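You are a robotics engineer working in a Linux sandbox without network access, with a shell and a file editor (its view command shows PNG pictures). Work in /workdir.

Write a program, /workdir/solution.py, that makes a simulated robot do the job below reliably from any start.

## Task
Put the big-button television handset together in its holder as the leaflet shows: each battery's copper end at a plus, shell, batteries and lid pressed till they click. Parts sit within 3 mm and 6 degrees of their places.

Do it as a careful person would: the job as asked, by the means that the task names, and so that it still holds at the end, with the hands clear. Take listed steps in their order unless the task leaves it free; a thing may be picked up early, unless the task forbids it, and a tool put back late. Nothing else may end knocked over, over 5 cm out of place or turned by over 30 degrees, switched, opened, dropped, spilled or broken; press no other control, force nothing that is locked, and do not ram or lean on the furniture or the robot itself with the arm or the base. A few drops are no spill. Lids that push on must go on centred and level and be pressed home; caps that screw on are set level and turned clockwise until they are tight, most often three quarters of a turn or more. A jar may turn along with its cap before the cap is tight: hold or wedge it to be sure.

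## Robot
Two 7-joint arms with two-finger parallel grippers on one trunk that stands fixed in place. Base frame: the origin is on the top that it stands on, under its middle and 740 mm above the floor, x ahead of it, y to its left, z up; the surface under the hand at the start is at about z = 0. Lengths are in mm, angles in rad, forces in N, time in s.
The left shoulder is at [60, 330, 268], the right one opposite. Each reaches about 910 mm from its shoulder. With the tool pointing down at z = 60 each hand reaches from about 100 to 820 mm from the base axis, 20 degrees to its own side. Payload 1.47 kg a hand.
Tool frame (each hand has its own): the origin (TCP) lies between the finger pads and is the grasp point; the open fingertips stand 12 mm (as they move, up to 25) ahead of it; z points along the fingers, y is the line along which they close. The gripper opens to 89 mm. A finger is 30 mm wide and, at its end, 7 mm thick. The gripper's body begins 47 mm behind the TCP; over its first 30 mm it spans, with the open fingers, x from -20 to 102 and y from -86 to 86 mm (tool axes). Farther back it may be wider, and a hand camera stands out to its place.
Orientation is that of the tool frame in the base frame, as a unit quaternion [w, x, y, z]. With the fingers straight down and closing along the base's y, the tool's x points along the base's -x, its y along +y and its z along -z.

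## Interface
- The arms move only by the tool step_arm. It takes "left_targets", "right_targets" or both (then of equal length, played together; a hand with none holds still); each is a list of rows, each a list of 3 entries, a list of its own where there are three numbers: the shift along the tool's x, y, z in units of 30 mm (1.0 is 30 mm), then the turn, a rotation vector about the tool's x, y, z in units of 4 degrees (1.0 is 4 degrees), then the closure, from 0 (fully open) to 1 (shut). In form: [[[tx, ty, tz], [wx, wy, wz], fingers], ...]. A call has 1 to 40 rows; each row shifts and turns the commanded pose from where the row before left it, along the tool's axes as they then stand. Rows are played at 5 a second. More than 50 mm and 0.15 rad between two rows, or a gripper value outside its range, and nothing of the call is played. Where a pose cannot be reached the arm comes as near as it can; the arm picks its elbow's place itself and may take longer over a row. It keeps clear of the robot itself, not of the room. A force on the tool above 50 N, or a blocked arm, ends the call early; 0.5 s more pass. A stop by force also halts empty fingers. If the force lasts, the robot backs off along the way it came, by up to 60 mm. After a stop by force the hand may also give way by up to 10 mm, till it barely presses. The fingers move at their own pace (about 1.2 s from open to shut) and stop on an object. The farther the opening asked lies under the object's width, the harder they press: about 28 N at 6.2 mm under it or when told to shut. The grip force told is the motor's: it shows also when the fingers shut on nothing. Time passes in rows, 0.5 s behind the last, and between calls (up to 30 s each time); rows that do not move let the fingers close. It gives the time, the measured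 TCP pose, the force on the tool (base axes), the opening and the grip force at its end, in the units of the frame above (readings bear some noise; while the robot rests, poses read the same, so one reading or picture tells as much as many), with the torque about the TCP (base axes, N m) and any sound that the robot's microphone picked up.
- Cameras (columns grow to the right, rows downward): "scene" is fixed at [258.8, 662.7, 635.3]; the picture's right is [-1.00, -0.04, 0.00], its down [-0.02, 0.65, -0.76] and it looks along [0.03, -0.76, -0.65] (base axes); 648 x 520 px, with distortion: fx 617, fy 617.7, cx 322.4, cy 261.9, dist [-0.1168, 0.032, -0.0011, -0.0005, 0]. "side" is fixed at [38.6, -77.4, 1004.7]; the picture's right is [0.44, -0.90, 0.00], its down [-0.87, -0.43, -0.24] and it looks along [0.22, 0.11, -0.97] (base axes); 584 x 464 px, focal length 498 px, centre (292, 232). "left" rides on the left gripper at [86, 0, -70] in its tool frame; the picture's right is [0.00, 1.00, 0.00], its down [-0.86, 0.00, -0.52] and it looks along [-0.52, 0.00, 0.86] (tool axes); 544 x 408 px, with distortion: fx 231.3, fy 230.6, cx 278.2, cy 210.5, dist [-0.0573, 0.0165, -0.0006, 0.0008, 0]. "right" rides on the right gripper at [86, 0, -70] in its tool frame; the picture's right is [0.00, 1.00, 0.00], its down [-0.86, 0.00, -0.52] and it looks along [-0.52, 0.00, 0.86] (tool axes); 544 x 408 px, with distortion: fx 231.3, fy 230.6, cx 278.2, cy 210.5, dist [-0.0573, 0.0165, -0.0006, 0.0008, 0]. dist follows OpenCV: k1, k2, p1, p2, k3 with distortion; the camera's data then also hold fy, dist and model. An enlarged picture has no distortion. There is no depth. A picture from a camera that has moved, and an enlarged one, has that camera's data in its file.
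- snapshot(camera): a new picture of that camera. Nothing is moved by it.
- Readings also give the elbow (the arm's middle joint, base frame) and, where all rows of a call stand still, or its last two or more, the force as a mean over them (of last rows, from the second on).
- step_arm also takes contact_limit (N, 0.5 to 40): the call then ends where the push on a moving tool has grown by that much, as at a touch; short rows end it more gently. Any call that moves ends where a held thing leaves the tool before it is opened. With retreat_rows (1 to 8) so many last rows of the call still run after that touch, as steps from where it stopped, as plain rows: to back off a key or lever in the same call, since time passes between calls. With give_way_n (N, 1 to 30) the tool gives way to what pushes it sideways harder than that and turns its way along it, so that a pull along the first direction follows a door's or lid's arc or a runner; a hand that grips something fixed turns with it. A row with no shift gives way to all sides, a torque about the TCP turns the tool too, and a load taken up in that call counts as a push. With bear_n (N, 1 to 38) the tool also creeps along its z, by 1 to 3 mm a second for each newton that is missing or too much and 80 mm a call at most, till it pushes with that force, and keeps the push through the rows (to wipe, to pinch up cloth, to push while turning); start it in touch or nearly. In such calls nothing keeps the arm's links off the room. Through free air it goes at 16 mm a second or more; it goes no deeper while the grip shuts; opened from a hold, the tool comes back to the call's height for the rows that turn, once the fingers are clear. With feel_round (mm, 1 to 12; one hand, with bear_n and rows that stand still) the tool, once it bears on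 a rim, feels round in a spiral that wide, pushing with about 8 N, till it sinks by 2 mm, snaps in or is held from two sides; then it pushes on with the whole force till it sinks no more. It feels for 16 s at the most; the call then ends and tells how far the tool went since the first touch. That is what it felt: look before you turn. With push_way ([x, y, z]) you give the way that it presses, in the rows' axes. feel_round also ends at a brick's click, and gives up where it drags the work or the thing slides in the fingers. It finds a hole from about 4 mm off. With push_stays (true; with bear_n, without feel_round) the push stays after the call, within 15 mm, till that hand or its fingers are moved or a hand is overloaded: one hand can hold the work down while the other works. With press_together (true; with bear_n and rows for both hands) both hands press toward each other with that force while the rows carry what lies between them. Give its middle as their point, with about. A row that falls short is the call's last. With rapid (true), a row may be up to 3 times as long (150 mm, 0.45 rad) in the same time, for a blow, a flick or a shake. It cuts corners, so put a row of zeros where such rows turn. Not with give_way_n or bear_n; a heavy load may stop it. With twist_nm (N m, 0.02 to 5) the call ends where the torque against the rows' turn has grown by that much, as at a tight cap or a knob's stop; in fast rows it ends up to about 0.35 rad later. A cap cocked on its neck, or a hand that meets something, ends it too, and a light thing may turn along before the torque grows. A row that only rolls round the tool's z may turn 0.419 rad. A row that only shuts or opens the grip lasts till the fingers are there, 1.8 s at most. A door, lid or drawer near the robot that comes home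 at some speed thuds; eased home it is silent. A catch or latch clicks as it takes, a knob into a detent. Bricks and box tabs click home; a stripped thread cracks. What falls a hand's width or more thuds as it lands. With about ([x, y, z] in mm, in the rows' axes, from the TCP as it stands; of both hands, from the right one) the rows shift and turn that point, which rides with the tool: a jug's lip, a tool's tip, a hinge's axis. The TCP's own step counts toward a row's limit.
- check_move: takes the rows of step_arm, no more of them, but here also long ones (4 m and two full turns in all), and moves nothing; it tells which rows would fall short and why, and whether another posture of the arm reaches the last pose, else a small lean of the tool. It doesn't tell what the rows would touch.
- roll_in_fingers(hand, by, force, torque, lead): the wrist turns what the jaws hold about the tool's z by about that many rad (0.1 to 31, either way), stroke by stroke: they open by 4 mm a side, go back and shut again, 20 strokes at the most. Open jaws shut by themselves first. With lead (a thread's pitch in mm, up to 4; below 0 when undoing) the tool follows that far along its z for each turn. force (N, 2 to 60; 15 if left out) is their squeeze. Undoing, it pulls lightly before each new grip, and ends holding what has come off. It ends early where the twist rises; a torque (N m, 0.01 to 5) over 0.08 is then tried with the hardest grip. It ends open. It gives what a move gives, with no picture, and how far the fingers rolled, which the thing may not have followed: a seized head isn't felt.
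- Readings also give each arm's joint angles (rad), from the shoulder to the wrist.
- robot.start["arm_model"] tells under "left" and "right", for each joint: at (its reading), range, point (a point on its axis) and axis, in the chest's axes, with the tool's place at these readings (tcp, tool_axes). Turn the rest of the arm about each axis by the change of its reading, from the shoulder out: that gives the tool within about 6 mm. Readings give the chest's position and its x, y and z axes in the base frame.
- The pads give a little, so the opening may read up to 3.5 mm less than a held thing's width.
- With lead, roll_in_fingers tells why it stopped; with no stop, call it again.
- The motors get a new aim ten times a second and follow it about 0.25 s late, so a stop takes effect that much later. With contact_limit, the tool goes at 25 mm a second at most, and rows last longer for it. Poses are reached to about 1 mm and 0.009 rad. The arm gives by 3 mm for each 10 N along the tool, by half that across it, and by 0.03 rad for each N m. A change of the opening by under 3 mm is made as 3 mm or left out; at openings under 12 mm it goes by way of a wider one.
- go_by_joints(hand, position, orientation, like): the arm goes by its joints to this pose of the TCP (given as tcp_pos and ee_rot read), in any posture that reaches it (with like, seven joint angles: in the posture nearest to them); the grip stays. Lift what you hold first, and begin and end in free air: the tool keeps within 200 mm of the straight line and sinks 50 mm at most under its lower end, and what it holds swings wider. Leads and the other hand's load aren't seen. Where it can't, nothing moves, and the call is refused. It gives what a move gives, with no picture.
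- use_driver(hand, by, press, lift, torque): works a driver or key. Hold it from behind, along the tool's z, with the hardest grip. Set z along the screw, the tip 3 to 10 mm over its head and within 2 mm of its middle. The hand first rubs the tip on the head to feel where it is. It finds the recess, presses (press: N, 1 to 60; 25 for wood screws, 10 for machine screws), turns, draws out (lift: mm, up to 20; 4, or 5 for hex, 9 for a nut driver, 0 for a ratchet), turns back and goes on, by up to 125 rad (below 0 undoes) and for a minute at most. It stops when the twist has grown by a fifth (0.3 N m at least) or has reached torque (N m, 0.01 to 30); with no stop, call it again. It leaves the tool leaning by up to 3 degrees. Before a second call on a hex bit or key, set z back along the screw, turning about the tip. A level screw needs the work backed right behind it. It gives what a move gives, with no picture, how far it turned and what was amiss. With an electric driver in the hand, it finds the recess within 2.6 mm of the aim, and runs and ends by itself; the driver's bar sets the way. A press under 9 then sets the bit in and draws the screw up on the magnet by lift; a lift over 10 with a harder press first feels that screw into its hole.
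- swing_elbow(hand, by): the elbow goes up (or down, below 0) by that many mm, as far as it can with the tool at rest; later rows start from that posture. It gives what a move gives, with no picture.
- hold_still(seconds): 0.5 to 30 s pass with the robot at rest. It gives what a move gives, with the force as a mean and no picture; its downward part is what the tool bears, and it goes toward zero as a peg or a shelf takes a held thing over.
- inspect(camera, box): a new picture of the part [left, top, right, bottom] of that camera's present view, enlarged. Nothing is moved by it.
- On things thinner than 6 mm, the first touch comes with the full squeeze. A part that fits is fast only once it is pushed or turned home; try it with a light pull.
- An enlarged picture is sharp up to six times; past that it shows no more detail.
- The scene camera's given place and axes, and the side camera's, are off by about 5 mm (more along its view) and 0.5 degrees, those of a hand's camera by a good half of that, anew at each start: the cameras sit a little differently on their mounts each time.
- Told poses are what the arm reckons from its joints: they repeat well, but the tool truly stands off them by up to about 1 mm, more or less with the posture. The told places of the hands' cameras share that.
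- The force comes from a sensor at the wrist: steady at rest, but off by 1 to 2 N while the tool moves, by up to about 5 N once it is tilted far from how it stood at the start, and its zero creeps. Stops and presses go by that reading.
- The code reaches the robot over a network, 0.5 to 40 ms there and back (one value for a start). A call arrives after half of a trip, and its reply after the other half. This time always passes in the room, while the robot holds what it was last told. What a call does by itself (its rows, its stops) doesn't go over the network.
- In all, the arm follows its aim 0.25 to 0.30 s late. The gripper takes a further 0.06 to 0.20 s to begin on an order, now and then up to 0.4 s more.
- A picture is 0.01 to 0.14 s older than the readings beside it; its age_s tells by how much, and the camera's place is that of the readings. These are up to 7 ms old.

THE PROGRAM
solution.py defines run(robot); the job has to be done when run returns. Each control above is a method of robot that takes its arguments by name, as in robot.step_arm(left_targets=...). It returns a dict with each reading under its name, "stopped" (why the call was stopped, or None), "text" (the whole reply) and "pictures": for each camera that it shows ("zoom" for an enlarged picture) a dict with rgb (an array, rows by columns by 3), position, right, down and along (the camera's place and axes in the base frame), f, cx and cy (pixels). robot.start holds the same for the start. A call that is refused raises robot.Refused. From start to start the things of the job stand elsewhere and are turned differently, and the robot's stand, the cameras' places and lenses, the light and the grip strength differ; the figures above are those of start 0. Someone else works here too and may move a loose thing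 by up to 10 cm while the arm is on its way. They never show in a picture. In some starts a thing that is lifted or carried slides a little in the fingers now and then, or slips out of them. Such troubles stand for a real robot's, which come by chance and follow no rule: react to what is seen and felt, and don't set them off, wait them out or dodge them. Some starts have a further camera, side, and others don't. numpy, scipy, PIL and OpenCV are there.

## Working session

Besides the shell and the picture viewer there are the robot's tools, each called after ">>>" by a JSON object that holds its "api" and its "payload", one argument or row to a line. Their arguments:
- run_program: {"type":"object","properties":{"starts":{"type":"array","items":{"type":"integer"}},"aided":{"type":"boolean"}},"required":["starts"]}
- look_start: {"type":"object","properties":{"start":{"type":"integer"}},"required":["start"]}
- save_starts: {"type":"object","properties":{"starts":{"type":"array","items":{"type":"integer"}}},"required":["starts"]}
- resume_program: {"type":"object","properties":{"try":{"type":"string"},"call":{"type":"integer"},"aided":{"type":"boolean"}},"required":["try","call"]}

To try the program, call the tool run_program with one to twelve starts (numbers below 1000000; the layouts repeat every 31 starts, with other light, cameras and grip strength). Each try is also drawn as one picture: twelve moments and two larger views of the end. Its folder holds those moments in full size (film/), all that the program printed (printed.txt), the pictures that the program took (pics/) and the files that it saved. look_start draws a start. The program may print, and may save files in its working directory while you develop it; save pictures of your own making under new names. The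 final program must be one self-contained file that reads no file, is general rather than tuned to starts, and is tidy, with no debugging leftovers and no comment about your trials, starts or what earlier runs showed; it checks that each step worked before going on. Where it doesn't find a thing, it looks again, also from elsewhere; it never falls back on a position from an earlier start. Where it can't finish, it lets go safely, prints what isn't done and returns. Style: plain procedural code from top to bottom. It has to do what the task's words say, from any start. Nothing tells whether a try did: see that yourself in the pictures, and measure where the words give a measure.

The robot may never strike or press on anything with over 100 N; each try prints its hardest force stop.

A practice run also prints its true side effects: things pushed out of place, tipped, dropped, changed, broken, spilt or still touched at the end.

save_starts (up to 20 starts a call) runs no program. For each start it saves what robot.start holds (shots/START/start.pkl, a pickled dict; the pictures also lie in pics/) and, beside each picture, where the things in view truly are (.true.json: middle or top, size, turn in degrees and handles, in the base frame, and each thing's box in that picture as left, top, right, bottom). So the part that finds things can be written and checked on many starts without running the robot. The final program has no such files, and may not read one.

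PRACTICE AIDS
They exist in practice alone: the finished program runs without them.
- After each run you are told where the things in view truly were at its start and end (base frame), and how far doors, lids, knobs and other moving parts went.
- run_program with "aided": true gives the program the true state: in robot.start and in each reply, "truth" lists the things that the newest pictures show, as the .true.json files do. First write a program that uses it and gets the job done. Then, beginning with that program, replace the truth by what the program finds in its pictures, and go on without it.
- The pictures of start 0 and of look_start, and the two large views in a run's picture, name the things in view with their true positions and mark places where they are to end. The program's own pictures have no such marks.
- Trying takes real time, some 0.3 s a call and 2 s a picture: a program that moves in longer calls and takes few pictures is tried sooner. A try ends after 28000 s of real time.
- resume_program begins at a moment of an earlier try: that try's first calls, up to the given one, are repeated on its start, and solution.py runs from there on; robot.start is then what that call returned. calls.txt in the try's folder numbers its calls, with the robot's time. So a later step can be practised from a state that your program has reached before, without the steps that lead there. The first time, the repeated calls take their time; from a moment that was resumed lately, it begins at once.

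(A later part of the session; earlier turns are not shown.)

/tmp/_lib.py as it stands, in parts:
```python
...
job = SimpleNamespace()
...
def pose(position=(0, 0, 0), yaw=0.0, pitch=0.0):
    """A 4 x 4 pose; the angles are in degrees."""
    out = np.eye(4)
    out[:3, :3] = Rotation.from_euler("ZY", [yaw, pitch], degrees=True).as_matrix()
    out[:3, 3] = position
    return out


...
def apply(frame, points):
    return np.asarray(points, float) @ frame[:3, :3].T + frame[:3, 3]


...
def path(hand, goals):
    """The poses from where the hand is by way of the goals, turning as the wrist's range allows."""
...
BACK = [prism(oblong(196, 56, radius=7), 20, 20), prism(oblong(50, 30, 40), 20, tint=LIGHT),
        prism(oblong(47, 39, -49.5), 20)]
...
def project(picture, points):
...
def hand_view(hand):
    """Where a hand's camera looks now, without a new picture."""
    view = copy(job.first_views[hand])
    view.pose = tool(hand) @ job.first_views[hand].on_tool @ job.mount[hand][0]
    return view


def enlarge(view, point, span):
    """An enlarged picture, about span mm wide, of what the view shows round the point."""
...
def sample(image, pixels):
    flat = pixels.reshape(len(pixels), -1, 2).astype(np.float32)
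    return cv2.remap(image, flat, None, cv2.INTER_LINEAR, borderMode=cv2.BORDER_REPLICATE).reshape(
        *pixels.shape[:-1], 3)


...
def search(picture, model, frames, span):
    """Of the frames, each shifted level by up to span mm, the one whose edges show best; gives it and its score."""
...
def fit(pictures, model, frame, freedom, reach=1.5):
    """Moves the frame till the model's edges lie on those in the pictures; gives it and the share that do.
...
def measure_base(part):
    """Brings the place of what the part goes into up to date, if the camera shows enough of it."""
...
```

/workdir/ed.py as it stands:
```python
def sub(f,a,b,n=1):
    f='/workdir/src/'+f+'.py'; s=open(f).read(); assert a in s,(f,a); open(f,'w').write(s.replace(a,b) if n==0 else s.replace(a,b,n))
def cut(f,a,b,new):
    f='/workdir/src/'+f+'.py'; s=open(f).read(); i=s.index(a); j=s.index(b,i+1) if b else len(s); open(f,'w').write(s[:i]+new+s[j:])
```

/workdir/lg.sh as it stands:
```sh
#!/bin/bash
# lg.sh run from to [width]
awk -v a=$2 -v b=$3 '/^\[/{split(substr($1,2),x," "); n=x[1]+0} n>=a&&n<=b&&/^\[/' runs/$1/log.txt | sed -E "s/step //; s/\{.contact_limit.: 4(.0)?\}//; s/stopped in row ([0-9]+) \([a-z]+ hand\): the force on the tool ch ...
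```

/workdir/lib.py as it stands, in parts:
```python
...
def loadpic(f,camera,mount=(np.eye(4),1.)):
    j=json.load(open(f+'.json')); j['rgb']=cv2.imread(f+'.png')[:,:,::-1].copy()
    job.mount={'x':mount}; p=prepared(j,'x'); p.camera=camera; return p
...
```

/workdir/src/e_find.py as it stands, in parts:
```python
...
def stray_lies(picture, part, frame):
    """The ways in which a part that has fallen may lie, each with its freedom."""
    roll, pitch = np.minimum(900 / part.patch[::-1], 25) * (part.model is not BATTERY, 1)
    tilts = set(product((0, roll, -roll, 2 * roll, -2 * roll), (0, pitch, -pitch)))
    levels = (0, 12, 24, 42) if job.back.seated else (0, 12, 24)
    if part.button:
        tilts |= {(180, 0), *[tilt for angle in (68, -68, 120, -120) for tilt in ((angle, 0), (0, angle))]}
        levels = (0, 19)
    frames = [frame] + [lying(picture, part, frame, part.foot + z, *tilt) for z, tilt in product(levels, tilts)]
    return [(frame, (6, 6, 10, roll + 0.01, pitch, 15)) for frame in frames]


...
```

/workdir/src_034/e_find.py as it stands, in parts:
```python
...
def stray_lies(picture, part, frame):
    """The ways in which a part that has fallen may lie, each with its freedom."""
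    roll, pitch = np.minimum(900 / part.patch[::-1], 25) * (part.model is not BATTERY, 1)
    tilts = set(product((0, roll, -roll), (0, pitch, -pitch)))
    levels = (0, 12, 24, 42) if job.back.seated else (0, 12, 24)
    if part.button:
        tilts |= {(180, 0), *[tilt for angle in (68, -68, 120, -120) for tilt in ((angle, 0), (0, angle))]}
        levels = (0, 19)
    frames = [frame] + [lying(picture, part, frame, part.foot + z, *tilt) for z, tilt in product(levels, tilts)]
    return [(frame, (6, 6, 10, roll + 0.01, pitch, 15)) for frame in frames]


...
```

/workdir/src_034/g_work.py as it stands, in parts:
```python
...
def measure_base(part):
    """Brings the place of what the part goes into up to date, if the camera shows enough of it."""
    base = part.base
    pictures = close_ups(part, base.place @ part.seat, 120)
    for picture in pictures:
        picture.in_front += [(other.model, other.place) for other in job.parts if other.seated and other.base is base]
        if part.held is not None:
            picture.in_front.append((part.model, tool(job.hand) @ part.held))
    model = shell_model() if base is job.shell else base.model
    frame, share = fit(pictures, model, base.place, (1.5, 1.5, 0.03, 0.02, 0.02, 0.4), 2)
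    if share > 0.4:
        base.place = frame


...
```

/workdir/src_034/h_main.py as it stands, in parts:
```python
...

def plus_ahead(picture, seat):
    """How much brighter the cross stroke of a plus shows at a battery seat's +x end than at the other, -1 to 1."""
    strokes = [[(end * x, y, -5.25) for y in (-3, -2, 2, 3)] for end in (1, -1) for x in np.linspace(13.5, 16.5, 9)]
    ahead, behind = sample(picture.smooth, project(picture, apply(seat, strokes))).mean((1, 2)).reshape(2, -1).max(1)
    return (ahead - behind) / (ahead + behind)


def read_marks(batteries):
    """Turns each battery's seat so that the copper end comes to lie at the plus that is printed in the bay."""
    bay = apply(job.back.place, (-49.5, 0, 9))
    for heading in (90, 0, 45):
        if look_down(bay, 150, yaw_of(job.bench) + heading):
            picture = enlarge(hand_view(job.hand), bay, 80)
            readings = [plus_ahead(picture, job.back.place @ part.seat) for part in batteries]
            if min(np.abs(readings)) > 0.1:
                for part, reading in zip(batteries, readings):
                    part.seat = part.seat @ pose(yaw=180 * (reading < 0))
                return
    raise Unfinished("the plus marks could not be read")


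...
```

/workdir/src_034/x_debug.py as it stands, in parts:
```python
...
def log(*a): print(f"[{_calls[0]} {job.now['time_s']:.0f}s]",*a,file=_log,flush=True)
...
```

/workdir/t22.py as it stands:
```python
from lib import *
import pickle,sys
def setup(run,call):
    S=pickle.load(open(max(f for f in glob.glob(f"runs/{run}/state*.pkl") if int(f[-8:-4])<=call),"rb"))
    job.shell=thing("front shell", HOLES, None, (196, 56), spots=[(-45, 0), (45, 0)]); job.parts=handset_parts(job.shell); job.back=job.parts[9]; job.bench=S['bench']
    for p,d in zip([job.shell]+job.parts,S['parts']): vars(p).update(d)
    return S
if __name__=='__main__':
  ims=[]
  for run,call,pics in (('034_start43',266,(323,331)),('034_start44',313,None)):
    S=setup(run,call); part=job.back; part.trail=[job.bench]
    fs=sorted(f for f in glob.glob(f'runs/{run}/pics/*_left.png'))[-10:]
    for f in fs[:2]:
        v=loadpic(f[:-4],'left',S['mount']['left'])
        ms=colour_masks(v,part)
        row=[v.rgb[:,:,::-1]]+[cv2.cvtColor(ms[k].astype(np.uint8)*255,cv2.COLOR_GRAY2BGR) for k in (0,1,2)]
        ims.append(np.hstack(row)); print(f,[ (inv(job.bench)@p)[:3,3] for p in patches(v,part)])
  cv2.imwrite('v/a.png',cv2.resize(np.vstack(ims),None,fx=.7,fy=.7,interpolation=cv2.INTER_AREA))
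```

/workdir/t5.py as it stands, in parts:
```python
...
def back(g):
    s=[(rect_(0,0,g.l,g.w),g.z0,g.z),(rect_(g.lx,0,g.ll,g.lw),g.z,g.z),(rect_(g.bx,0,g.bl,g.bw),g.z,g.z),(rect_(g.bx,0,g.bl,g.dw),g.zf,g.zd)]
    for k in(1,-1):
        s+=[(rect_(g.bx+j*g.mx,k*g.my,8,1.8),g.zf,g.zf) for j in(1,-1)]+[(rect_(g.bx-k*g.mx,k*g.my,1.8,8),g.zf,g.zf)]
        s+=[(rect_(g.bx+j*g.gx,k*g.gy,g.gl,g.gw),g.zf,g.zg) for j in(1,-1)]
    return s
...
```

View /workdir/v/a.png

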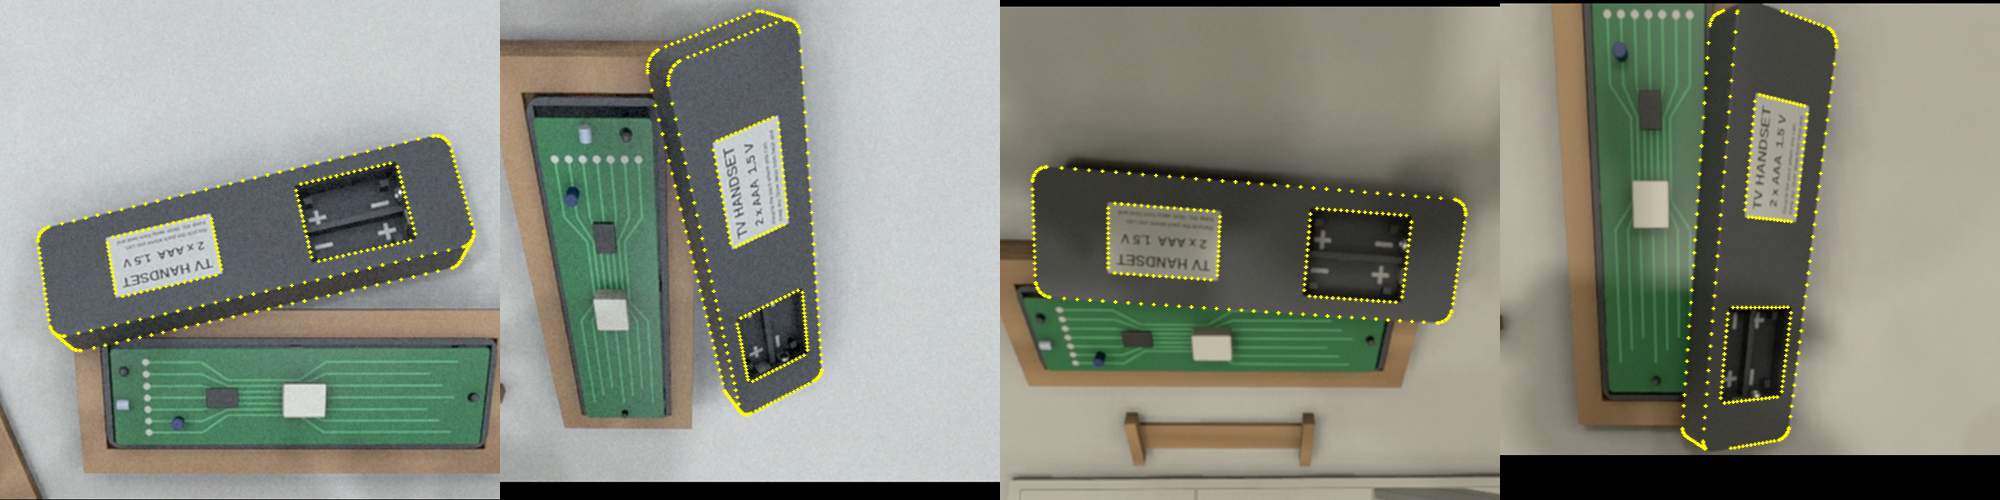

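```bash
cd /workdir && python - <<'E'
from ed import *
sub('e_find','''    tilts = set(product((0, roll, -roll, 2 * roll, -2 * roll), (0, pitch, -pitch)))
    levels = (0, 12, 24, 42) if job.back.seated else (0, 12, 24)
    if part.button:
        tilts |= {(180, 0), *[tilt for angle in (68, -68, 120, -120) for tilt in ((angle, 0), (0, angle))]}
        levels = (0, 19)
''','''    tilts = set(product((0, roll, -roll), (0, pitch, -pitch)))
    if part.button:
        tilts |= {(180, 0), *[tilt for angle in (68, -68, 120, -120) for tilt in ((angle, 0), (0, angle))]}
        levels = (0, 19)
    else:
        tilts |= {(2 * roll, 0), (-2 * roll, 0), (0, 2 * pitch), (0, -2 * pitch)}
        levels = (0, 12, 24, 42) if job.back.seated else (0, 12, 24)
''')
E
./lg.sh 034_start52 415 520 170 | grep -v "set_opening" | grep -v "l go \|r go "
```

```text
[415 539s] l creep/set_down 11 (59.57,-149.40,34.17 y150.85 t22.0,-0.1) F [-0.4 -0.9 -0.3] o 9.7 J0.7,0.5,0.5 TOUCH 10
[417 542s] l slide/lift 4 (58.97,-149.70,63.97 y150.85 t22.0,-0.1) F [-0.6 -1.1 -0.8] o 18.5 J0.7,0.4,0.6 
[418 543s] swin l straighten/plan/pick_up 0 (59.77,-149.80,64.47 y150.86 t22.1,0.1) F [-0.7 -1.1 -0.9] o 18.5 J1.0,0.4,0.3 {'hand': 'left', 'by': 300} 
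[419 543s] ==== plan second battery left 0 (0, 0, 0) (59.58,-149.40,5.25 y150.84 t0.0,0.0)
[421 550s] fit#130 measure_base BACK 0.99 (1.93,0.19,23.00 y-0.04 t-0.0,0.0) d (0.08,0.16,-0.00 y0.00 t0.0,0.0)
[422 551s] swin l straighten/go/hover 0 (-47.19,6.36,94.77 y-0.14 t0.0,0.2) F [ 0. -0.6 -0.2] o 60.1 J1.3,0.4,-0.3 {'hand': 'left', 'by': 300} 
[424 557s] fit#131 locate BATTERY 0.79 (58.84,-150.32,5.29 y150.67 t-0.0,-0.0) d (0.20,1.16,0.04 y-0.17 t-0.0,-0.0)
[425 561s] l creep/grasp 13 (58.97,-150.70,28.27 y150.95 t-0.4,-0.1) F [ 0.4 -0.5 -0.4] o 17.2 J1.0,0.6,0.3 
[427 567s] l go/put_in 20 (-10.17,-48.33,78.67 y-73.54 t-0.2,0.3) F [ 0.1 -0.5 -0.3] o 22.4 J1.2,0.4,-0.1 
[428 568s] #### DROP second battery 81.92801906599529 (-2.29,-60.06,55.09 y-89.21 t0.1,-0.0)
[428 568s] GO FAILED left (-47.72,7.42,76.24 y-0.04 t0.0,0.0) at (-10.07,-48.43,78.67 y-73.54 t-0.2,0.3) [ 1.18 0.37 -0.11 2.02 0.07 0.75 1.31]
[432 572s] l slide/lift 4 (-10.07,-48.33,108.07 y-73.54 t-0.2,0.3) F [ 0.2 -0.5 -0.4] o 18.7 J1.2,0.3,-0.1 
[434 575s] fit#132 shows_seated BATTERY 0.00 (-47.56,7.42,37.26 y-0.04 t-0.0,0.0) d (0.00,0.00,-0.00 y0.00 t-0.0,-0.0)
[434 575s] !!!! FAILED shows_seated second battery
[438 579s] fit#133 identify* BATTERY 0.87 (1.28,-65.84,1.47 y-94.05 t8.0,-0.1) d (1.88,0.65,-3.86 y0.23 t8.0,-0.1)
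[438 579s] fit#134 identify* BATTERY 0.56 (1.34,-53.68,13.32 y89.96 t-0.0,0.0) d (0.25,0.20,8.00 y4.24 t-0.0,0.0)
[441 586s] fit#135 identify* BATTERY 0.80 (1.12,-65.55,4.65 y-91.25 t3.7,0.5) d (-4.83,-0.18,3.19 y2.70 t-4.3,0.9)
[441 586s] fit#136 identify* BATTERY 0.50 (1.39,-55.39,4.07 y88.43 t-3.5,-0.1) d (4.97,0.62,4.04 y2.44 t4.5,-0.5)
[442 586s] ==== plan second battery left 180 (0, 0, 0) TRAIL (1.12,-65.55,4.65 y-91.25 t3.7,0.5)
[444 596s] l creep/grasp 15 (1.54,-64.22,26.27 y88.89 t3.6,-0.4) F [ 0.2 -1.4 2. ] o 17.6 J0.8,0.5,0.3 
[449 604s] l creep/set_down 11 (0.45,-90.12,27.57 y88.76 t-0.0,-0.2) F [ 0.1 -0.8 0.5] o 10.3 J0.9,0.5,0.2 TOUCH 9
[451 607s] l slide/lift 4 (0.05,-90.12,57.17 y88.76 t-0.0,-0.3) F [ 0.2 -0.7 -0.3] o 18.7 J0.9,0.4,0.3 
[452 607s] ==== plan second battery left 180 (0, 0, 0) (0.45,-90.12,5.25 y-91.25 t0.0,0.0)
[454 610s] fit#137 measure_base BACK 0.91 (1.98,-0.29,23.00 y-0.02 t-0.0,0.0) d (0.05,-0.48,-0.00 y0.02 t-0.0,-0.0)
[456 614s] fit#138 locate BATTERY 0.72 (0.03,-89.32,5.33 y-91.33 t0.0,0.0) d (-0.79,-0.43,0.08 y-0.08 t0.0,0.0)
[457 617s] l creep/grasp 13 (-0.45,-89.32,27.67 y88.76 t0.0,0.3) F [ 0. -0.7 -0.3] o 17.2 J0.9,0.5,0.2 
[460 622s] fit#139 sits_well BATTERY 0.53 (-46.76,7.22,53.03 y-0.46 t-0.2,0.1) d (0.34,-0.06,-0.00 y-0.00 t0.0,0.0)
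[461 624s] l creep/lower_in 4 (-47.89,6.86,69.07 y-179.98 t0.2,0.2) F [ 0.2 -0.7 -0.2] o 9.9 J1.0,0.4,-0.0 
[463 626s] l slide/lift 4 (-47.59,7.06,99.47 y-179.98 t0.2,0.2) F [ 0. -0.9 -0.5] o 18.5 J1.0,0.3,-0.0 
[465 627s] fit#140 shows_seated BATTERY 0.71 (-47.46,6.87,37.23 y0.03 t0.0,0.0) d (0.06,-0.05,-0.03 y0.05 t0.1,-0.0)
[468 632s] l creep/touch 9 (-47.09,6.66,66.27 y-179.98 t-0.1,-0.1) F [ 0.1 -0.2 2.1] o 0.0 J1.0,0.4,-0.0 
[469 634s] l bear/press_home 8 (-46.29,8.16,65.77 y-179.98 t-0.0,-0.2) F [-2.4 3.6 13. ] o 0.0 J1.0,0.4,-0.0 {'bear_n': 12} 
[470 636s] l bear/press_home 8 (-46.39,8.36,65.77 y-179.97 t0.1,-0.4) F [-4.1 6.6 22.1] o 0.0 J1.0,0.4,-0.0 {'bear_n': 22} 
[471 638s] l bear/press_home 8 (-46.29,8.46,65.67 y-179.98 t0.1,-0.2) F [-6.5 10. 29.7] o 0.0 J1.0,0.4,-0.0 {'bear_n': 30} 
[472 640s] l bear/press_home 8 (-46.29,8.46,65.67 y-179.98 t0.1,-0.2) F [-8.8 15.3 38.2] o 0.0 J1.0,0.4,-0.0 {'bear_n': 38} 
[473 642s] l slide/lift 4 (-47.09,6.66,75.67 y-179.98 t-0.0,-0.2) F [ 0.2 -0.7 -0.3] o 0.0 J1.0,0.4,-0.0 
[477 646s] fit#141 identify* BATTERY 0.43 (-58.43,-9.19,34.85 y-178.61 t-1.9,-0.1) d (-2.54,-17.44,29.53 y2.45 t-1.9,-0.1)
[477 646s] fit#142 identify* BATTERY 0.77 (-48.23,-9.15,34.88 y1.65 t2.0,2.6) d (2.73,17.68,29.56 y2.70 t2.0,2.6)
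[478 646s] fit#143 identify* BATTERY 0.51 (-57.30,5.08,35.20 y-178.41 t-2.2,-0.0) d (-3.36,-14.81,29.88 y0.44 t-2.2,-0.0)
[478 646s] fit#144 identify* BATTERY 0.81 (-47.12,5.29,35.46 y1.76 t2.3,-0.0) d (3.54,14.82,30.14 y0.61 t2.3,-0.0)
[481 652s] fit#145 identify* BATTERY 0.71 (-46.94,5.46,35.71 y0.86 t0.6,0.0) d (-4.81,0.16,0.24 y-0.90 t-1.7,-0.0)
[481 652s] fit#146 identify* BATTERY 0.50 (-56.96,5.51,35.92 y-177.09 t-3.8,0.0) d (4.81,-0.52,0.85 y1.15 t-1.5,-0.0)
[484 663s] l creep/touch 10 (-46.79,6.56,66.27 y-179.00 t0.2,0.0) F [ 0.3 -0.3 0.6] o 0.0 J1.0,0.4,-0.0 TOUCH 10
[485 665s] l bear/press_home 8 (-46.29,7.76,65.87 y-179.00 t0.2,-0.1) F [-2.5 4.1 12.6] o 0.0 J1.0,0.4,-0.0 {'bear_n': 12} 
[486 667s] l bear/press_home 8 (-46.19,8.16,65.77 y-179.08 t0.2,-0.2) F [-3.2 7.2 18.7] o 0.0 J1.0,0.4,-0.0 {'bear_n': 22} 
[487 669s] l bear/press_home 8 (-46.29,8.26,65.87 y-179.08 t0.2,-0.2) F [-6.4 11.9 29.8] o 0.0 J1.0,0.4,-0.0 {'bear_n': 30} 
[488 671s] l bear/press_home 8 (-46.19,8.56,65.77 y-179.08 t0.3,-0.2) F [-9.3 15.7 37.9] o 0.0 J1.0,0.4,-0.0 {'bear_n': 38} 
[489 672s] l slide/lift 4 (-46.89,5.76,75.37 y-179.08 t0.2,0.0) F [ 0.1 -0.6 -0.4] o 0.0 J1.0,0.4,-0.0 
[493 676s] fit#147 identify* BATTERY 0.49 (-57.09,5.28,35.19 y-178.51 t-2.2,-0.1) d (-2.12,-18.05,29.87 y2.03 t-2.2,-0.1)
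[493 676s] fit#148 identify* BATTERY 0.80 (-46.91,5.46,35.41 y1.76 t2.3,0.0) d (2.30,18.33,30.09 y2.31 t2.3,0.0)
[496 680s] fit#149 identify* BATTERY 0.73 (-46.75,5.30,35.54 y0.15 t-0.3,0.0) d (-4.84,-0.17,0.12 y-1.61 t-2.6,-0.1)
[496 680s] fit#150 identify* BATTERY 0.50 (-56.71,5.43,35.85 y-176.93 t-4.2,0.1) d (4.78,-0.27,0.83 y1.30 t-1.9,0.0)
[497 680s] ==== plan second battery left 180 (-35, -11, 0) TRAIL (-46.75,5.30,35.54 y0.15 t-0.3,0.0)
[499 690s] l creep/grasp 15 (-38.49,4.76,71.67 y-179.70 t-35.3,0.3) F [-0.6 -0.2 0.7] o 17.2 J1.1,0.8,-0.0 TOUCH 14
[500 691s] !!!! FAILED grasp second battery
[502 694s] l slide/lift 4 (-38.99,5.16,101.47 y-179.90 t-35.3,0.2) F [ 0.6 -0.4 0. ] o 18.7 J1.1,0.8,-0.0 
[506 698s] fit#151 identify* BATTERY 0.43 (-58.33,-8.62,35.27 y-178.79 t-1.9,-0.1) d (-2.92,-17.15,29.95 y1.66 t-1.9,-0.1)
[506 698s] fit#152 identify* BATTERY 0.79 (-48.13,-8.50,35.41 y1.40 t1.8,0.0) d (3.11,17.34,30.09 y1.84 t1.8,0.0)
[507 698s] fit#153 identify* BATTERY 0.50 (-60.52,-10.68,9.77 y176.88 t4.6,-2.1) d (1.21,2.06,4.45 y-2.67 t4.6,-2.1)
[507 698s] fit#154 identify* BATTERY 0.79 (-47.01,5.60,35.32 y1.52 t2.2,-0.0) d (2.18,14.32,29.99 y1.96 t2.2,-0.0)
[510 704s] fit#155 identify* BATTERY 0.75 (-46.91,5.97,36.13 y3.24 t4.2,2.5) d (-4.86,0.37,0.81 y1.63 t2.0,2.6)
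[510 704s] fit#156 identify* BATTERY 0.50 (-57.06,5.56,35.60 y-177.18 t-3.8,0.1) d (5.03,-0.23,0.67 y1.30 t-1.6,-0.0)
[511 704s] ==== plan second battery left 180 (35, 11, 0) TRAIL (-46.91,5.97,36.13 y3.24 t4.2,2.5)
[513 715s] l creep/grasp 15 (-56.89,4.25,72.17 y-176.89 t39.3,-2.6) F [-1. -0.5 0.8] o 17.2 J0.2,0.4,0.8 TOUCH 13
[514 716s] !!!! FAILED grasp second battery
[516 719s] l slide/lift 4 (-57.19,3.55,101.37 y-176.89 t39.3,-2.6) F [-0.7 -0.9 -0.4] o 18.7 J0.2,0.2,0.8 
[520 723s] fit#157 identify* BATTERY 0.50 (-56.85,5.33,35.57 y-178.53 t-2.2,-0.1) d (-3.08,-15.14,30.25 y1.62 t-2.2,-0.1)
[520 723s] fit#158 identify* BATTERY 0.79 (-46.66,5.53,35.85 y1.60 t2.3,-0.0) d (3.26,15.36,30.52 y1.75 t2.3,-0.0)
```

```bash
cd /workdir && grep -n "plus\|DROP\|heard" runs/034_start52/log.txt | cut -c1-220; cat runs/034_start52/printed.txt | cut -c1-900; grep -h "plus" runs/02[3-9]*/log.txt runs/03*/log.txt | awk '{printf "%.2f ", $4} END{print ""}'
```

```text
220:[221 250s] #### DROP circuit board 27.29279128580363 (8.50,25.02,49.90 y0.03 t-0.0,0.0)
294:[302 354s] #### DROP back shell 21.699731427835086 (0.62,-20.61,49.54 y7.96 t-0.0,0.0)
332:[346 429s] step l bear/press_home 8 (1.41,-0.12,67.17 y-179.81 t0.2,-0.4) F [-4.6  7.5 22.4] o 0.0 J0.7,0.5,0.3 {'bear_n': 22}  {'heard': 'snap'}
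335:[350 435s] plus 0.13984217
336:[350 435s] plus 0.2866299
347:[360 451s] #### DROP first battery 68.88500514511233 (16.29,-11.55,58.02 y-37.88 t-0.0,0.0)
391:[402 512s] step l bear/press_home 8 (-46.89,-5.54,66.07 y179.86 t0.2,-0.0) F [-2.7  4.2 13.2] o 0.0 J0.8,0.4,0.1 {'bear_n': 12}  {'heard': 'snap'}
418:[428 568s] #### DROP second battery 81.92801906599529 (-2.29,-60.06,55.09 y-89.21 t0.1,-0.0)
down show down | cirboa 221: down show down down show | bacshe 302: down show | firbat 360: down show down down | secbat 428: down show down gras gras gras gras gras gras gras gras gras gras Stopped: the second battery would not go in. Not fitted: second battery, battery lid
0.35 -0.57 0.40 -0.30 0.50 -0.30 0.50 -0.42 0.49 -0.33 0.52 -0.39 0.53 -0.41 0.30 -0.41 0.45 -0.29 0.50 -0.40 0.43 -0.27 0.29 -0.28 0.35 -0.36 0.50 -0.31 0.32 -0.43 0.40 -0.33 0.20 -0.51 0.52 -0.48 0.52 -0.44 0.14 0.29 0.50 -0.34 0.43 -0.37 0.19 -0.18 
```

View /workdir/runs/034_start52/plus.jpg

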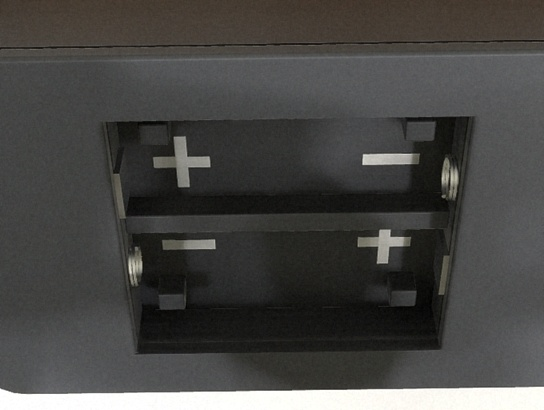

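```bash
cd /workdir && cat > t24.py <<'E'
from t22 import *
import re,os
def pa2(picture, seat):
    strokes = np.array([[[(end * x, y + along, -5.25) for along in np.linspace(-2.5, 2.5, 6)]
               for x in np.linspace(13, 17, 9) for y in np.linspace(-2, 2, 5)] for end in (1, -1)])
    ahead, behind = sample(picture.smooth, project(picture, apply(seat, strokes))).mean(3).min(2).max(1)
    return (ahead - behind) / (ahead + behind)
for d in sorted(glob.glob('runs/02[3-9]_*')+glob.glob('runs/03*')):
    run=d[5:]
    if not os.path.exists(d+'/plus.jpg'): continue
    L=open(d+'/log.txt').read(); m=re.search(r'\[(\d+) \d+s\] plus',L); call=int(m[1])
    st=sorted(f for f in glob.glob(d+'/state*.pkl') if int(f[-8:-4])>=call)
    if not st: continue
    S=setup(run,int(st[0][-8:-4]))
    ref=cv2.imread(d+'/plus.jpg').astype(int)
    zs=glob.glob(d+'/pics/*_zoom.png')
    z=min(zs,key=lambda f: abs(cv2.imread(f)[::8,::8]-ref[::8,::8]).mean() if cv2.imread(f).shape==ref.shape else 999)
    p=loadpic(z[:-4],S['hand'],S['mount'][S['hand']]); 
    seats=[pose((-49.5,y,14.25)) for y in (-7.2,7.2)]
    f,sh=fit([p],BACK,job.back.place,(1.5,1.5,.03,.02,.02,.4),2)
    r=lambda fn,fr: np.array([fn(p,fr@s) for s in seats])
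    worst=min(min(r(pa2,f@pose((dx,dy,0)))*(1,-1)) for dx in(-1.5,0,1.5) for dy in (-1.5,0,1.5))
    print(run,r(plus_ahead,job.back.place),r(plus_ahead,f),'new',r(pa2,job.back.place),r(pa2,f),round(worst,2),round(sh,2),(inv(job.back.place)@f)[:2,3])
E
python t24.py
```

```text
026_start12 [ 0.35 -0.57] [ 0.35 -0.57] new [ 0.34 -0.57] [ 0.34 -0.57] 0.33 0.83 [ 0.51 -0.05]
026_start13 [ 0.4 -0.3] [ 0.39 -0.29] new [ 0.36 -0.29] [ 0.42 -0.28] 0.26 0.83 [-0.14  0.46]
026_start14 [ 0.5 -0.3] [ 0.52 -0.39] new [ 0.51 -0.4 ] [ 0.51 -0.41] 0.41 0.76 [0.22 0.81]
026_start20 [ 0.5  -0.42] [ 0.49 -0.42] new [ 0.47 -0.44] [ 0.47 -0.46] 0.46 0.98 [ 0.49 -0.19]
026_start28 [ 0.49 -0.33] [ 0.5  -0.38] new [ 0.46 -0.43] [ 0.46 -0.43] 0.41 0.98 [0.21 0.1 ]
027_start18 [ 0.52 -0.39] [ 0.51 -0.4 ] new [ 0.5  -0.44] [ 0.49 -0.46] 0.44 0.84 [0.37 0.45]
027_start19 [ 0.53 -0.41] [ 0.52 -0.4 ] new [ 0.5  -0.43] [ 0.5  -0.44] 0.43 0.79 [ 0.54 -0.24]
027_start23 [ 0.3  -0.41] [ 0.3  -0.42] new [ 0.3  -0.41] [ 0.3  -0.41] 0.3 0.83 [ 0.24 -0.04]
027_start27 [ 0.45 -0.29] [ 0.52 -0.41] new [ 0.5  -0.46] [ 0.5  -0.46] 0.44 0.98 [-0.09  0.97]
027_start29 [ 0.5 -0.4] [ 0.51 -0.39] new [ 0.47 -0.44] [ 0.48 -0.42] 0.41 0.69 [-1.2   0.06]
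027_start42 [ 0.43 -0.27] [ 0.43 -0.27] new [ 0.44 -0.27] [ 0.43 -0.27] 0.26 0.87 [ 0.19 -0.22]
027_start46 [ 0.29 -0.28] [ 0.38 -0.37] new [ 0.43 -0.36] [ 0.34 -0.36] 0.32 0.89 [0.95 0.99]
027_start47 [ 0.35 -0.36] [ 0.34 -0.36] new [ 0.38 -0.34] [ 0.33 -0.36] 0.32 0.94 [0.83 0.24]
031_start32 [ 0.5  -0.31] [ 0.51 -0.39] new [ 0.48 -0.45] [ 0.48 -0.46] 0.44 0.99 [-0.21  0.43]
031_start36 [ 0.32 -0.43] [ 0.3  -0.44] new [ 0.31 -0.42] [ 0.31 -0.42] 0.31 0.9 [ 1.14 -0.26]
031_start48 [ 0.4  -0.33] [ 0.43 -0.34] new [ 0.47 -0.29] [ 0.45 -0.29] 0.27 0.85 [ 0.72 -0.28]
032_start39 [ 0.2  -0.51] [ 0.2 -0.5] new [ 0.2  -0.44] [ 0.3  -0.45] 0.29 0.96 [-0.63  0.35]
034_start31 [ 0.52 -0.48] [ 0.52 -0.43] new [ 0.48 -0.51] [ 0.5  -0.48] 0.48 0.97 [-0.53 -0.41]
034_start34 [ 0.52 -0.44] [ 0.52 -0.43] new [ 0.5  -0.48] [ 0.51 -0.47] 0.46 0.85 [-0.08 -0.03]
034_start52 [0.14 0.29] [ 0.52 -0.29] new [ 0.53 -0.13] [ 0.58 -0.29] -0.3 0.59 [0.7  0.24]
034_start55 [ 0.5  -0.34] [ 0.51 -0.39] new [ 0.48 -0.44] [ 0.49 -0.42] 0.42 0.98 [-0.02  0.63]
034_start56 [ 0.43 -0.37] [ 0.52 -0.42] new [ 0.53 -0.48] [ 0.5  -0.49] 0.48 0.78 [ 0.99 -0.79]
034_start61 [ 0.19 -0.18] [ 0.35 -0.4 ] new [ 0.37 -0.36] [ 0.34 -0.37] 0.32 0.94 [ 1.32 -1.17]
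```

```bash
cd /workdir && ./lg.sh 034_start52 335 404 150 | grep "fit#\|plus\|bear" ; python - <<'E'
from t22 import *
import re
run='034_start52'; d='runs/'+run
S=setup(run,352); print(sorted(glob.glob(d+'/state*'))[-12:])
ref=cv2.imread(d+'/plus.jpg').astype(int)
z=min(glob.glob(d+'/pics/*_zoom.png'),key=lambda f: abs(cv2.imread(f)[::8,::8]-ref[::8,::8]).mean() if cv2.imread(f).shape==ref.shape else 999)
p=loadpic(z[:-4],S['hand'],S['mount'][S['hand']]); f=job.back.place
for k in range(3):
    f,sh=fit([p],BACK,f,(1.5,1.5,.03,.02,.02,.4),2); print((inv(job.bench)@f)[:3,3],sh)
f,s=search(p,BACK,[job.back.place],4); print((inv(job.bench)@f)[:3,3],s)
f,sh=fit([p],BACK,f,(1.5,1.5,.03,.02,.02,.4),2); print((inv(job.bench)@f)[:3,3],sh)
E
```

```text
[335 414s] fit#113 sits_well BACK 0.83 (-0.88,-0.22,41.11 y0.02 t0.0,0.3) d (-1.06,-0.32,-0.00 y-0.01 t-0.0,0.0)
[341 420s] fit#114 shows_seated BACK 0.91 (-0.26,-1.17,23.39 y0.09 t-0.2,0.0) d (0.48,-0.58,0.38 y-0.05 t-0.2,0.0)
[345 427s] l bear/press_home 8 (1.81,-0.22,68.37 y-179.81 t0.2,-0.4) F [-1.3 1.6 11.1] o 0.0 J0.7,0.5,0.3 {'bear_n': 12} 
[346 429s] l bear/press_home 8 (1.41,-0.12,67.17 y-179.81 t0.2,-0.4) F [-4.6 7.5 22.4] o 0.0 J0.7,0.5,0.3 {'bear_n': 22} {'heard': 'snap'}
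[350 435s] plus 0.13984217
[350 435s] plus 0.2866299
[353 436s] fit#115 measure_base BACK 0.56 (-0.84,-0.10,23.00 y0.03 t-0.0,0.0) d (-0.10,0.49,-0.00 y-0.12 t0.0,0.0)
[355 440s] fit#116 locate BATTERY 0.79 (149.37,-19.99,13.32 y-113.66 t-0.0,-0.0) d (-0.51,1.31,0.01 y0.56 t-0.0,0.0)
[366 458s] fit#117 shows_seated BATTERY 0.00 (-50.33,-7.33,37.26 y0.03 t-0.0,0.0) d (0.00,0.00,0.00 y0.00 t-0.0,0.0)
[370 460s] fit#118 identify* BATTERY 0.79 (192.69,-135.23,4.37 y150.38 t1.0,-0.9) d (2.89,0.46,-0.95 y-1.64 t1.0,-0.9)
[370 460s] fit#119 identify* BATTERY 0.39 (207.93,-145.20,0.61 y-36.04 t-21.7,-0.1) d (5.24,-2.11,-4.71 y-8.06 t-21.7,-0.1)
[371 460s] fit#120 identify* BATTERY 0.51 (13.72,-4.37,46.86 y142.02 t-21.2,-0.4) d (9.87,-7.46,41.54 y6.94 t-21.2,-0.4)
[371 460s] fit#121 identify* BATTERY 0.84 (21.21,-11.25,46.55 y-42.42 t-0.3,-0.0) d (-9.70,7.88,41.23 y2.51 t-0.3,-0.0)
[374 468s] fit#122 identify* BATTERY 0.89 (21.29,-11.06,47.14 y-42.21 t1.5,-0.0) d (-5.07,0.20,0.59 y0.21 t1.8,-0.0)
[374 468s] fit#123 identify* BATTERY 0.62 (13.85,-4.27,47.25 y137.83 t-3.9,0.3) d (5.15,-0.18,0.64 y0.24 t-4.1,0.3)
[387 490s] fit#124 measure_base BACK 0.89 (1.80,-0.16,23.00 y-0.01 t-0.0,0.0) d (2.64,-0.06,-0.00 y-0.04 t-0.0,-0.0)
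[389 492s] fit#125 locate BATTERY 0.75 (19.74,-109.67,5.33 y-42.11 t0.0,-0.0) d (-0.75,-0.18,0.08 y0.10 t0.0,-0.0)
[393 500s] fit#126 sits_well BATTERY 0.48 (-47.73,-7.68,53.04 y-0.15 t0.1,-0.1) d (0.13,-0.00,0.01 y-0.01 t0.0,-0.0)
[398 505s] fit#127 shows_seated BATTERY 0.64 (-48.37,-7.10,37.23 y-0.05 t0.0,0.0) d (-0.67,0.24,-0.03 y-0.04 t0.0,-0.0)
[402 512s] l bear/press_home 8 (-46.89,-5.54,66.07 y179.86 t0.2,-0.0) F [-2.7 4.2 13.2] o 0.0 J0.8,0.4,0.1 {'bear_n': 12} {'heard': 'snap'}
['runs/034_start52/state0441.pkl', 'runs/034_start52/state0451.pkl', 'runs/034_start52/state0496.pkl', 'runs/034_start52/state0510.pkl', 'runs/034_start52/state0523.pkl', 'runs/034_start52/state0536.pkl', 'runs/034_start52/state0550.pkl', 'runs/034_start52/state0569.pkl', 'runs/034_start52/state0581.pkl', 'runs/034_start52/state0595.pkl', 'runs/034_start52/state0607.pkl', 'runs/034_start52/state0619.pkl']
[-0.04 -0.34 23.  ] 0.5862068965517241
[ 1.49 -0.38 23.  ] 0.8409090909090909
[ 2.27 -0.41 23.  ] 0.8863636363636364
[ 2.26 -0.59 23.  ] 0.7073929898874363
[ 2.29 -0.35 23.  ] 0.8863636363636364
```

```bash
cd /workdir && python - <<'E'
from ed import *
sub('g_work','''    frame, share = fit(pictures, model, base.place, (1.5, 1.5, 0.03, 0.02, 0.02, 0.4), 2)
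    if share > 0.4:
        base.place = frame
''','''    most = 0.4
    for start in (base.place, search(pictures[0], model, [base.place], 4)[0]):
        frame, share = fit(pictures, model, start, (1.5, 1.5, 0.03, 0.02, 0.02, 0.4), 2)
        if share > most:
            base.place, most = frame, share + 0.1
''')
cut('h_main','def plus_ahead','def read_marks','''def plus_ahead(picture, seat):
    """How much brighter the cross stroke of a plus shows at a battery seat's +x end than at the other, -1 to 1."""
    strokes = [[[(end * x, y + along, -5.25) for along in np.linspace(-2.5, 2.5, 6)]
                for x, y in product(np.linspace(13, 17, 9), range(-2, 3))] for end in (1, -1)]
    ahead, behind = sample(picture.smooth, project(picture, apply(seat, strokes))).mean(3).min(2).max(1)
    return (ahead - behind) / (ahead + behind)


''')
sub('h_main','''            picture = enlarge(hand_view(job.hand), bay, 80)
''','''            measure_base(batteries[0])
            picture = enlarge(hand_view(job.hand), bay, 80)
''')
sub('h_main','if min(np.abs(readings)) > 0.1:','if min(readings) < -0.12 and max(readings) > 0.12:')
E
sed -n '/^def read_marks/,/^def withdraw/p' src/h_main.py; ./lg.sh 034_start55 321 520 150 | grep  "fit#\|====\|!!\|####\|heard" | awk '!/identify/ || $5>0.6' | head -70
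```

```text
def read_marks(batteries):
    """Turns each battery's seat so that the copper end comes to lie at the plus that is printed in the bay."""
    bay = apply(job.back.place, (-49.5, 0, 9))
    for heading in (90, 0, 45):
        if look_down(bay, 150, yaw_of(job.bench) + heading):
            measure_base(batteries[0])
            picture = enlarge(hand_view(job.hand), bay, 80)
            readings = [plus_ahead(picture, job.back.place @ part.seat) for part in batteries]
            if min(readings) < -0.12 and max(readings) > 0.12:
                for part, reading in zip(batteries, readings):
                    part.seat = part.seat @ pose(yaw=180 * (reading < 0))
                return
    raise Unfinished("the plus marks could not be read")


def withdraw():
[321 405s] r set_opening 1 (-41.83,-15.91,75.47 y8.10 t-0.2,0.2) F [ 0.4 -0.3 0.3] o 0.0 J1.1,0.1,-0.2 {'heard': 'thud'}
[321 405s] #### DROP first battery 35.76136031425493 (-26.21,-33.22,56.19 y23.93 t0.0,0.0)
[322 406s] r set_opening/holding 1 (-41.83,-15.91,75.47 y8.10 t-0.2,0.2) F [ 0.5 -0.4 0.4] o 0.0 J1.1,0.1,-0.2 {'heard': 'thud'}
[327 410s] fit#120 shows_seated BATTERY 0.00 (-49.70,-6.60,37.27 y0.04 t0.0,-0.0) d (0.00,0.00,0.00 y0.00 t-0.0,0.0)
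[327 410s] !!!! FAILED shows_seated first battery
[331 414s] fit#121 identify* BATTERY 0.51 (-12.32,-65.16,38.48 y95.96 t29.1,10.3) d (-6.96,16.48,-6.74 y40.19 t29.1,10.3)
[332 414s] fit#122 identify* BATTERY 0.18 (4.50,-25.76,16.70 y-90.24 t-26.9,-0.0) d (27.67,9.73,-28.51 y-130.09 t-26.9,-0.0)
[333 414s] fit#123 identify* BATTERY 0.48 (-26.76,-35.63,53.78 y-89.07 t-29.6,-1.6) d (-1.48,-1.97,8.56 y-113.00 t-29.6,-1.6)
[334 414s] fit#124 identify* BATTERY 0.44 (-51.92,-31.34,46.91 y-90.54 t-31.5,0.7) d (-12.16,-14.31,1.69 y-98.54 t-31.5,0.7)
[338 436s] fit#125 identify* BATTERY 0.38 (5.33,-53.46,46.39 y90.15 t-0.2,-1.4) d (12.64,8.47,1.18 y34.37 t-0.2,-1.4)
[339 436s] fit#126 identify* BATTERY 0.42 (-0.68,-53.67,13.22 y90.11 t-0.0,0.0) d (5.80,-8.38,-32.00 y50.26 t-0.0,0.0)
[340 436s] fit#127 identify* BATTERY 0.29 (-41.29,-17.20,13.22 y-90.08 t-0.0,-0.0) d (-7.29,20.76,-32.00 y-114.00 t-0.0,-0.0)
[341 436s] fit#128 identify* BATTERY 0.39 (-53.22,-20.14,72.71 y-89.91 t0.5,0.6) d (-11.88,-3.04,27.50 y-97.92 t0.5,0.6)
[345 457s] fit#129 identify* BATTERY 0.85 (247.34,-162.23,2.70 y125.22 t1.0,0.0) d (1.70,-1.50,-2.51 y-0.48 t1.0,0.0)
[345 457s] fit#130 identify* BATTERY 0.48 (256.02,-171.06,-1.03 y-55.57 t0.1,-0.0) d (0.54,3.39,-6.25 y-1.26 t0.1,-0.0)
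[346 457s] fit#131 identify BATTERY 0.85 (245.71,-162.16,5.21 y125.05 t0.0,0.0) d (2.71,-0.22,-0.00 y-0.65 t0.0,0.0)
[346 457s] fit#132 identify BATTERY 0.46 (251.19,-170.20,5.21 y-55.20 t-0.0,-0.0) d (-2.98,-0.03,-0.01 y-0.90 t-0.0,-0.0)
[349 462s] fit#133 identify* BATTERY 0.88 (246.04,-161.62,4.73 y124.57 t6.7,0.2) d (-3.72,0.71,2.01 y-0.66 t5.7,0.2)
[349 462s] fit#134 identify* BATTERY 0.64 (251.79,-169.98,4.01 y-55.55 t-5.1,-0.3) d (3.87,-0.84,1.46 y-0.77 t-4.1,-0.2)
[351 467s] ==== plan first battery right 0 (35, 0, 0) TRAIL (246.04,-161.62,4.73 y124.57 t6.7,0.2)
[362 486s] ==== plan first battery right 0 (0, 0, 0) (39.87,-189.98,5.25 y124.57 t0.0,0.0)
[364 491s] fit#135 measure_base BACK 0.98 (-0.24,0.72,23.03 y0.04 t0.0,-0.0) d (-0.04,0.09,0.00 y0.00 t0.0,-0.0)
[366 495s] fit#136 locate BATTERY 0.86 (39.02,-190.72,5.19 y125.14 t-0.0,0.0) d (-0.13,1.12,-0.06 y0.58 t-0.0,0.0)
[370 504s] fit#137 sits_well BATTERY 0.47 (-48.95,-6.78,53.89 y-0.01 t0.1,0.0) d (0.41,-0.27,-0.01 y0.00 t-0.0,0.0)
[375 509s] fit#138 shows_seated BATTERY 0.68 (-50.09,-6.46,37.21 y-0.97 t-0.1,-0.0) d (-0.35,0.05,-0.06 y-1.01 t-0.1,-0.0)
[379 516s] r bear/press_home 8 (-50.53,-5.90,65.57 y-0.99 t0.1,0.2) F [-2.3 -3.9 11.5] o 0.0 J1.4,0.2,-0.5 {'bear_n': 12} {'heard': 'snap'}
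[409 540s] fit#139 identify* BATTERY 0.49 (-62.58,-10.85,31.27 y174.90 t6.9,0.3) d (-9.51,-17.30,26.05 y-4.83 t6.9,0.3)
[409 540s] fit#140 identify* BATTERY 0.84 (-51.72,-10.32,32.11 y-3.06 t-4.6,-0.1) d (10.36,17.88,26.89 y-2.79 t-4.6,-0.1)
[410 540s] fit#141 identify* BATTERY 0.43 (4.82,-26.07,17.31 y0.25 t3.8,-0.0) d (4.82,-26.07,-27.91 y0.25 t3.8,-0.0)
[414 550s] fit#142 identify* BATTERY 0.71 (-60.33,-6.37,37.71 y179.36 t1.1,-0.0) d (11.04,-1.97,32.50 y-0.89 t1.1,-0.0)
[414 550s] fit#143 identify* BATTERY 0.72 (-50.63,-6.46,38.68 y-0.80 t-2.3,0.1) d (-11.35,1.83,33.46 y-1.04 t-2.3,0.1)
[415 550s] fit#144 identify* BATTERY 0.51 (12.97,-16.24,38.34 y-89.98 t8.2,-0.2) d (12.97,-16.24,-6.87 y-89.98 t8.2,-0.2)
[419 562s] fit#145 identify* BATTERY 0.59 (-62.45,-3.24,28.98 y-178.20 t5.1,2.4) d (-4.99,9.20,23.76 y1.61 t5.1,2.4)
[419 562s] fit#146 identify* BATTERY 0.88 (-51.87,-3.79,29.86 y1.03 t-4.4,-3.1) d (5.57,-9.78,24.64 y0.84 t-4.4,-3.1)
[422 566s] fit#147 identify* BATTERY 0.91 (-49.89,-5.61,36.05 y-2.61 t2.6,-0.8) d (-3.52,-2.18,6.22 y-3.46 t6.7,2.5)
[422 566s] fit#148 identify* BATTERY 0.63 (-60.03,-5.35,35.93 y176.86 t-3.9,1.4) d (3.62,1.74,5.35 y-4.03 t-8.1,-2.0)
[423 566s] ==== plan second battery right 0 (-35, -11, 0) TRAIL (-49.89,-5.61,36.05 y-2.61 t2.6,-0.8)
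[435 588s] fit#149 identify* BATTERY 0.56 (-59.80,-8.29,35.69 y179.67 t-1.7,-1.9) d (-3.71,-12.52,30.48 y-0.52 t-1.7,-1.9)
[435 588s] fit#150 identify* BATTERY 0.88 (-49.61,-8.23,35.92 y0.13 t1.7,2.6) d (3.90,12.54,30.70 y-0.06 t1.7,2.6)
[436 588s] fit#151 identify* BATTERY 0.84 (-49.75,-8.54,35.45 y0.21 t1.6,3.0) d (0.31,-2.77,-9.77 y2.73 t1.6,3.0)
[437 588s] fit#152 identify* BATTERY 0.56 (-32.37,-39.19,1.76 y86.87 t-22.7,5.0) d (15.61,-11.69,-43.46 y89.41 t-22.7,5.0)
[438 588s] fit#153 identify* BATTERY 0.38 (-59.23,-41.64,46.64 y89.46 t-27.9,0.6) d (-14.53,5.59,1.42 y92.02 t-27.9,0.6)
[439 588s] fit#154 identify* BATTERY 0.00 (-50.80,-102.55,13.22 y177.41 t0.0,0.0) d (-6.79,-33.95,-32.00 y180.00 t0.0,0.0)
[440 588s] fit#155 identify* BATTERY 0.00 (-47.84,-117.89,9.87 y-12.61 t12.7,0.0) d (-6.56,-28.22,-35.35 y-10.00 t12.7,0.0)
[444 615s] fit#156 identify* BATTERY 0.44 (-61.03,-7.81,39.12 y179.52 t1.4,-0.0) d (20.10,6.46,33.90 y0.25 t1.4,-0.0)
[444 615s] fit#157 identify* BATTERY 0.64 (-51.00,-7.96,39.09 y-0.64 t-1.7,0.0) d (-20.07,-6.49,33.87 y0.10 t-1.7,0.0)
[445 615s] fit#158 identify* BATTERY 0.64 (-50.41,-7.74,38.31 y-0.74 t-1.3,-0.0) d (-0.39,-2.01,-6.91 y1.79 t-1.3,-0.0)
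[446 615s] fit#159 identify* BATTERY 0.27 (-9.74,-17.38,5.22 y86.26 t0.0,0.0) d (37.25,11.10,-40.00 y88.80 t0.0,0.0)
[447 615s] fit#160 identify* BATTERY 0.37 (-13.70,-53.78,17.32 y90.05 t1.3,0.2) d (31.50,-4.50,-27.90 y92.61 t1.3,0.2)
[448 615s] fit#161 identify* BATTERY 0.38 (-39.62,-54.44,48.40 y90.43 t1.1,-0.1) d (2.21,14.62,3.18 y93.02 t1.1,-0.1)
[449 615s] fit#162 identify* BATTERY 0.00 (-25.56,-84.03,9.87 y97.39 t-12.7,0.0) d (14.15,6.63,-35.35 y100.00 t-12.7,0.0)
[453 641s] fit#163 identify* BATTERY 0.48 (-59.35,-7.49,37.48 y-179.86 t-3.2,0.0) d (-10.21,-8.64,32.26 y0.58 t-3.2,0.0)
[453 641s] fit#164 identify* BATTERY 0.78 (-51.18,-9.53,30.53 y-1.83 t-5.3,1.4) d (8.40,6.66,25.31 y-1.40 t-5.3,1.4)
[456 645s] fit#165 identify* BATTERY 0.76 (-49.64,-8.01,37.12 y2.22 t3.8,2.1) d (-4.12,1.73,6.66 y4.10 t8.9,0.4)
[456 645s] fit#166 identify* BATTERY 0.49 (-59.81,-8.22,36.73 y-178.35 t-3.6,0.1) d (4.20,-1.19,5.35 y3.33 t-8.8,1.8)
[457 645s] ==== plan second battery right 180 (-35, -11, 0) TRAIL (-49.64,-8.01,37.12 y2.22 t3.8,2.1)
[460 656s] !!!! FAILED grasp second battery
[466 663s] fit#167 identify* BATTERY 0.63 (-60.03,-7.66,34.93 y179.43 t-2.5,-0.0) d (-2.23,-1.18,29.71 y-1.12 t-2.5,-0.0)
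[466 663s] fit#168 identify* BATTERY 0.90 (-49.85,-7.77,35.30 y-0.60 t2.6,0.0) d (2.41,0.97,30.09 y-1.15 t2.6,0.0)
[467 663s] fit#169 identify* BATTERY 0.89 (-49.78,-7.79,35.38 y-0.55 t2.6,0.1) d (-0.14,0.22,-9.83 y-2.78 t2.6,0.1)
[471 674s] fit#170 identify* BATTERY 0.46 (-61.27,-7.63,39.25 y179.31 t1.3,-0.0) d (20.39,-0.12,34.03 y-0.11 t1.3,-0.0)
[471 674s] fit#171 identify* BATTERY 0.66 (-51.36,-7.78,39.43 y-0.88 t-1.7,0.0) d (-20.48,0.07,34.21 y-0.31 t-1.7,0.0)
[472 674s] fit#172 identify* BATTERY 0.65 (-51.01,-7.67,38.93 y-0.90 t-1.4,-0.1) d (-1.35,0.40,-6.29 y-3.12 t-1.4,-0.1)
[476 684s] fit#173 identify* BATTERY 0.48 (-59.20,-7.61,39.39 y-179.35 t-4.5,0.0) d (-10.94,-9.48,34.17 y0.94 t-4.5,0.0)
[476 684s] fit#174 identify* BATTERY 0.71 (-51.45,-9.98,31.07 y-1.23 t-5.3,-0.0) d (8.70,7.15,25.86 y-0.95 t-5.3,-0.0)
[479 688s] fit#175 identify* BATTERY 0.81 (-49.96,-8.83,35.86 y-0.10 t-0.2,-0.0) d (-3.99,1.18,4.90 y1.13 t5.1,-0.1)
[479 688s] fit#176 identify* BATTERY 0.54 (-59.98,-8.58,36.29 y-178.17 t-3.6,-0.2) d (4.00,-1.21,4.40 y3.07 t-8.9,0.1)
[480 688s] ==== plan second battery right 0 (35, 11, 0) TRAIL (-49.96,-8.83,35.86 y-0.10 t-0.2,-0.0)
[483 700s] !!!! FAILED grasp second battery
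[489 707s] fit#177 identify* BATTERY 0.64 (-60.35,-5.85,34.66 y177.81 t-2.3,1.6) d (-1.10,15.94,29.44 y-2.50 t-2.3,1.6)
```

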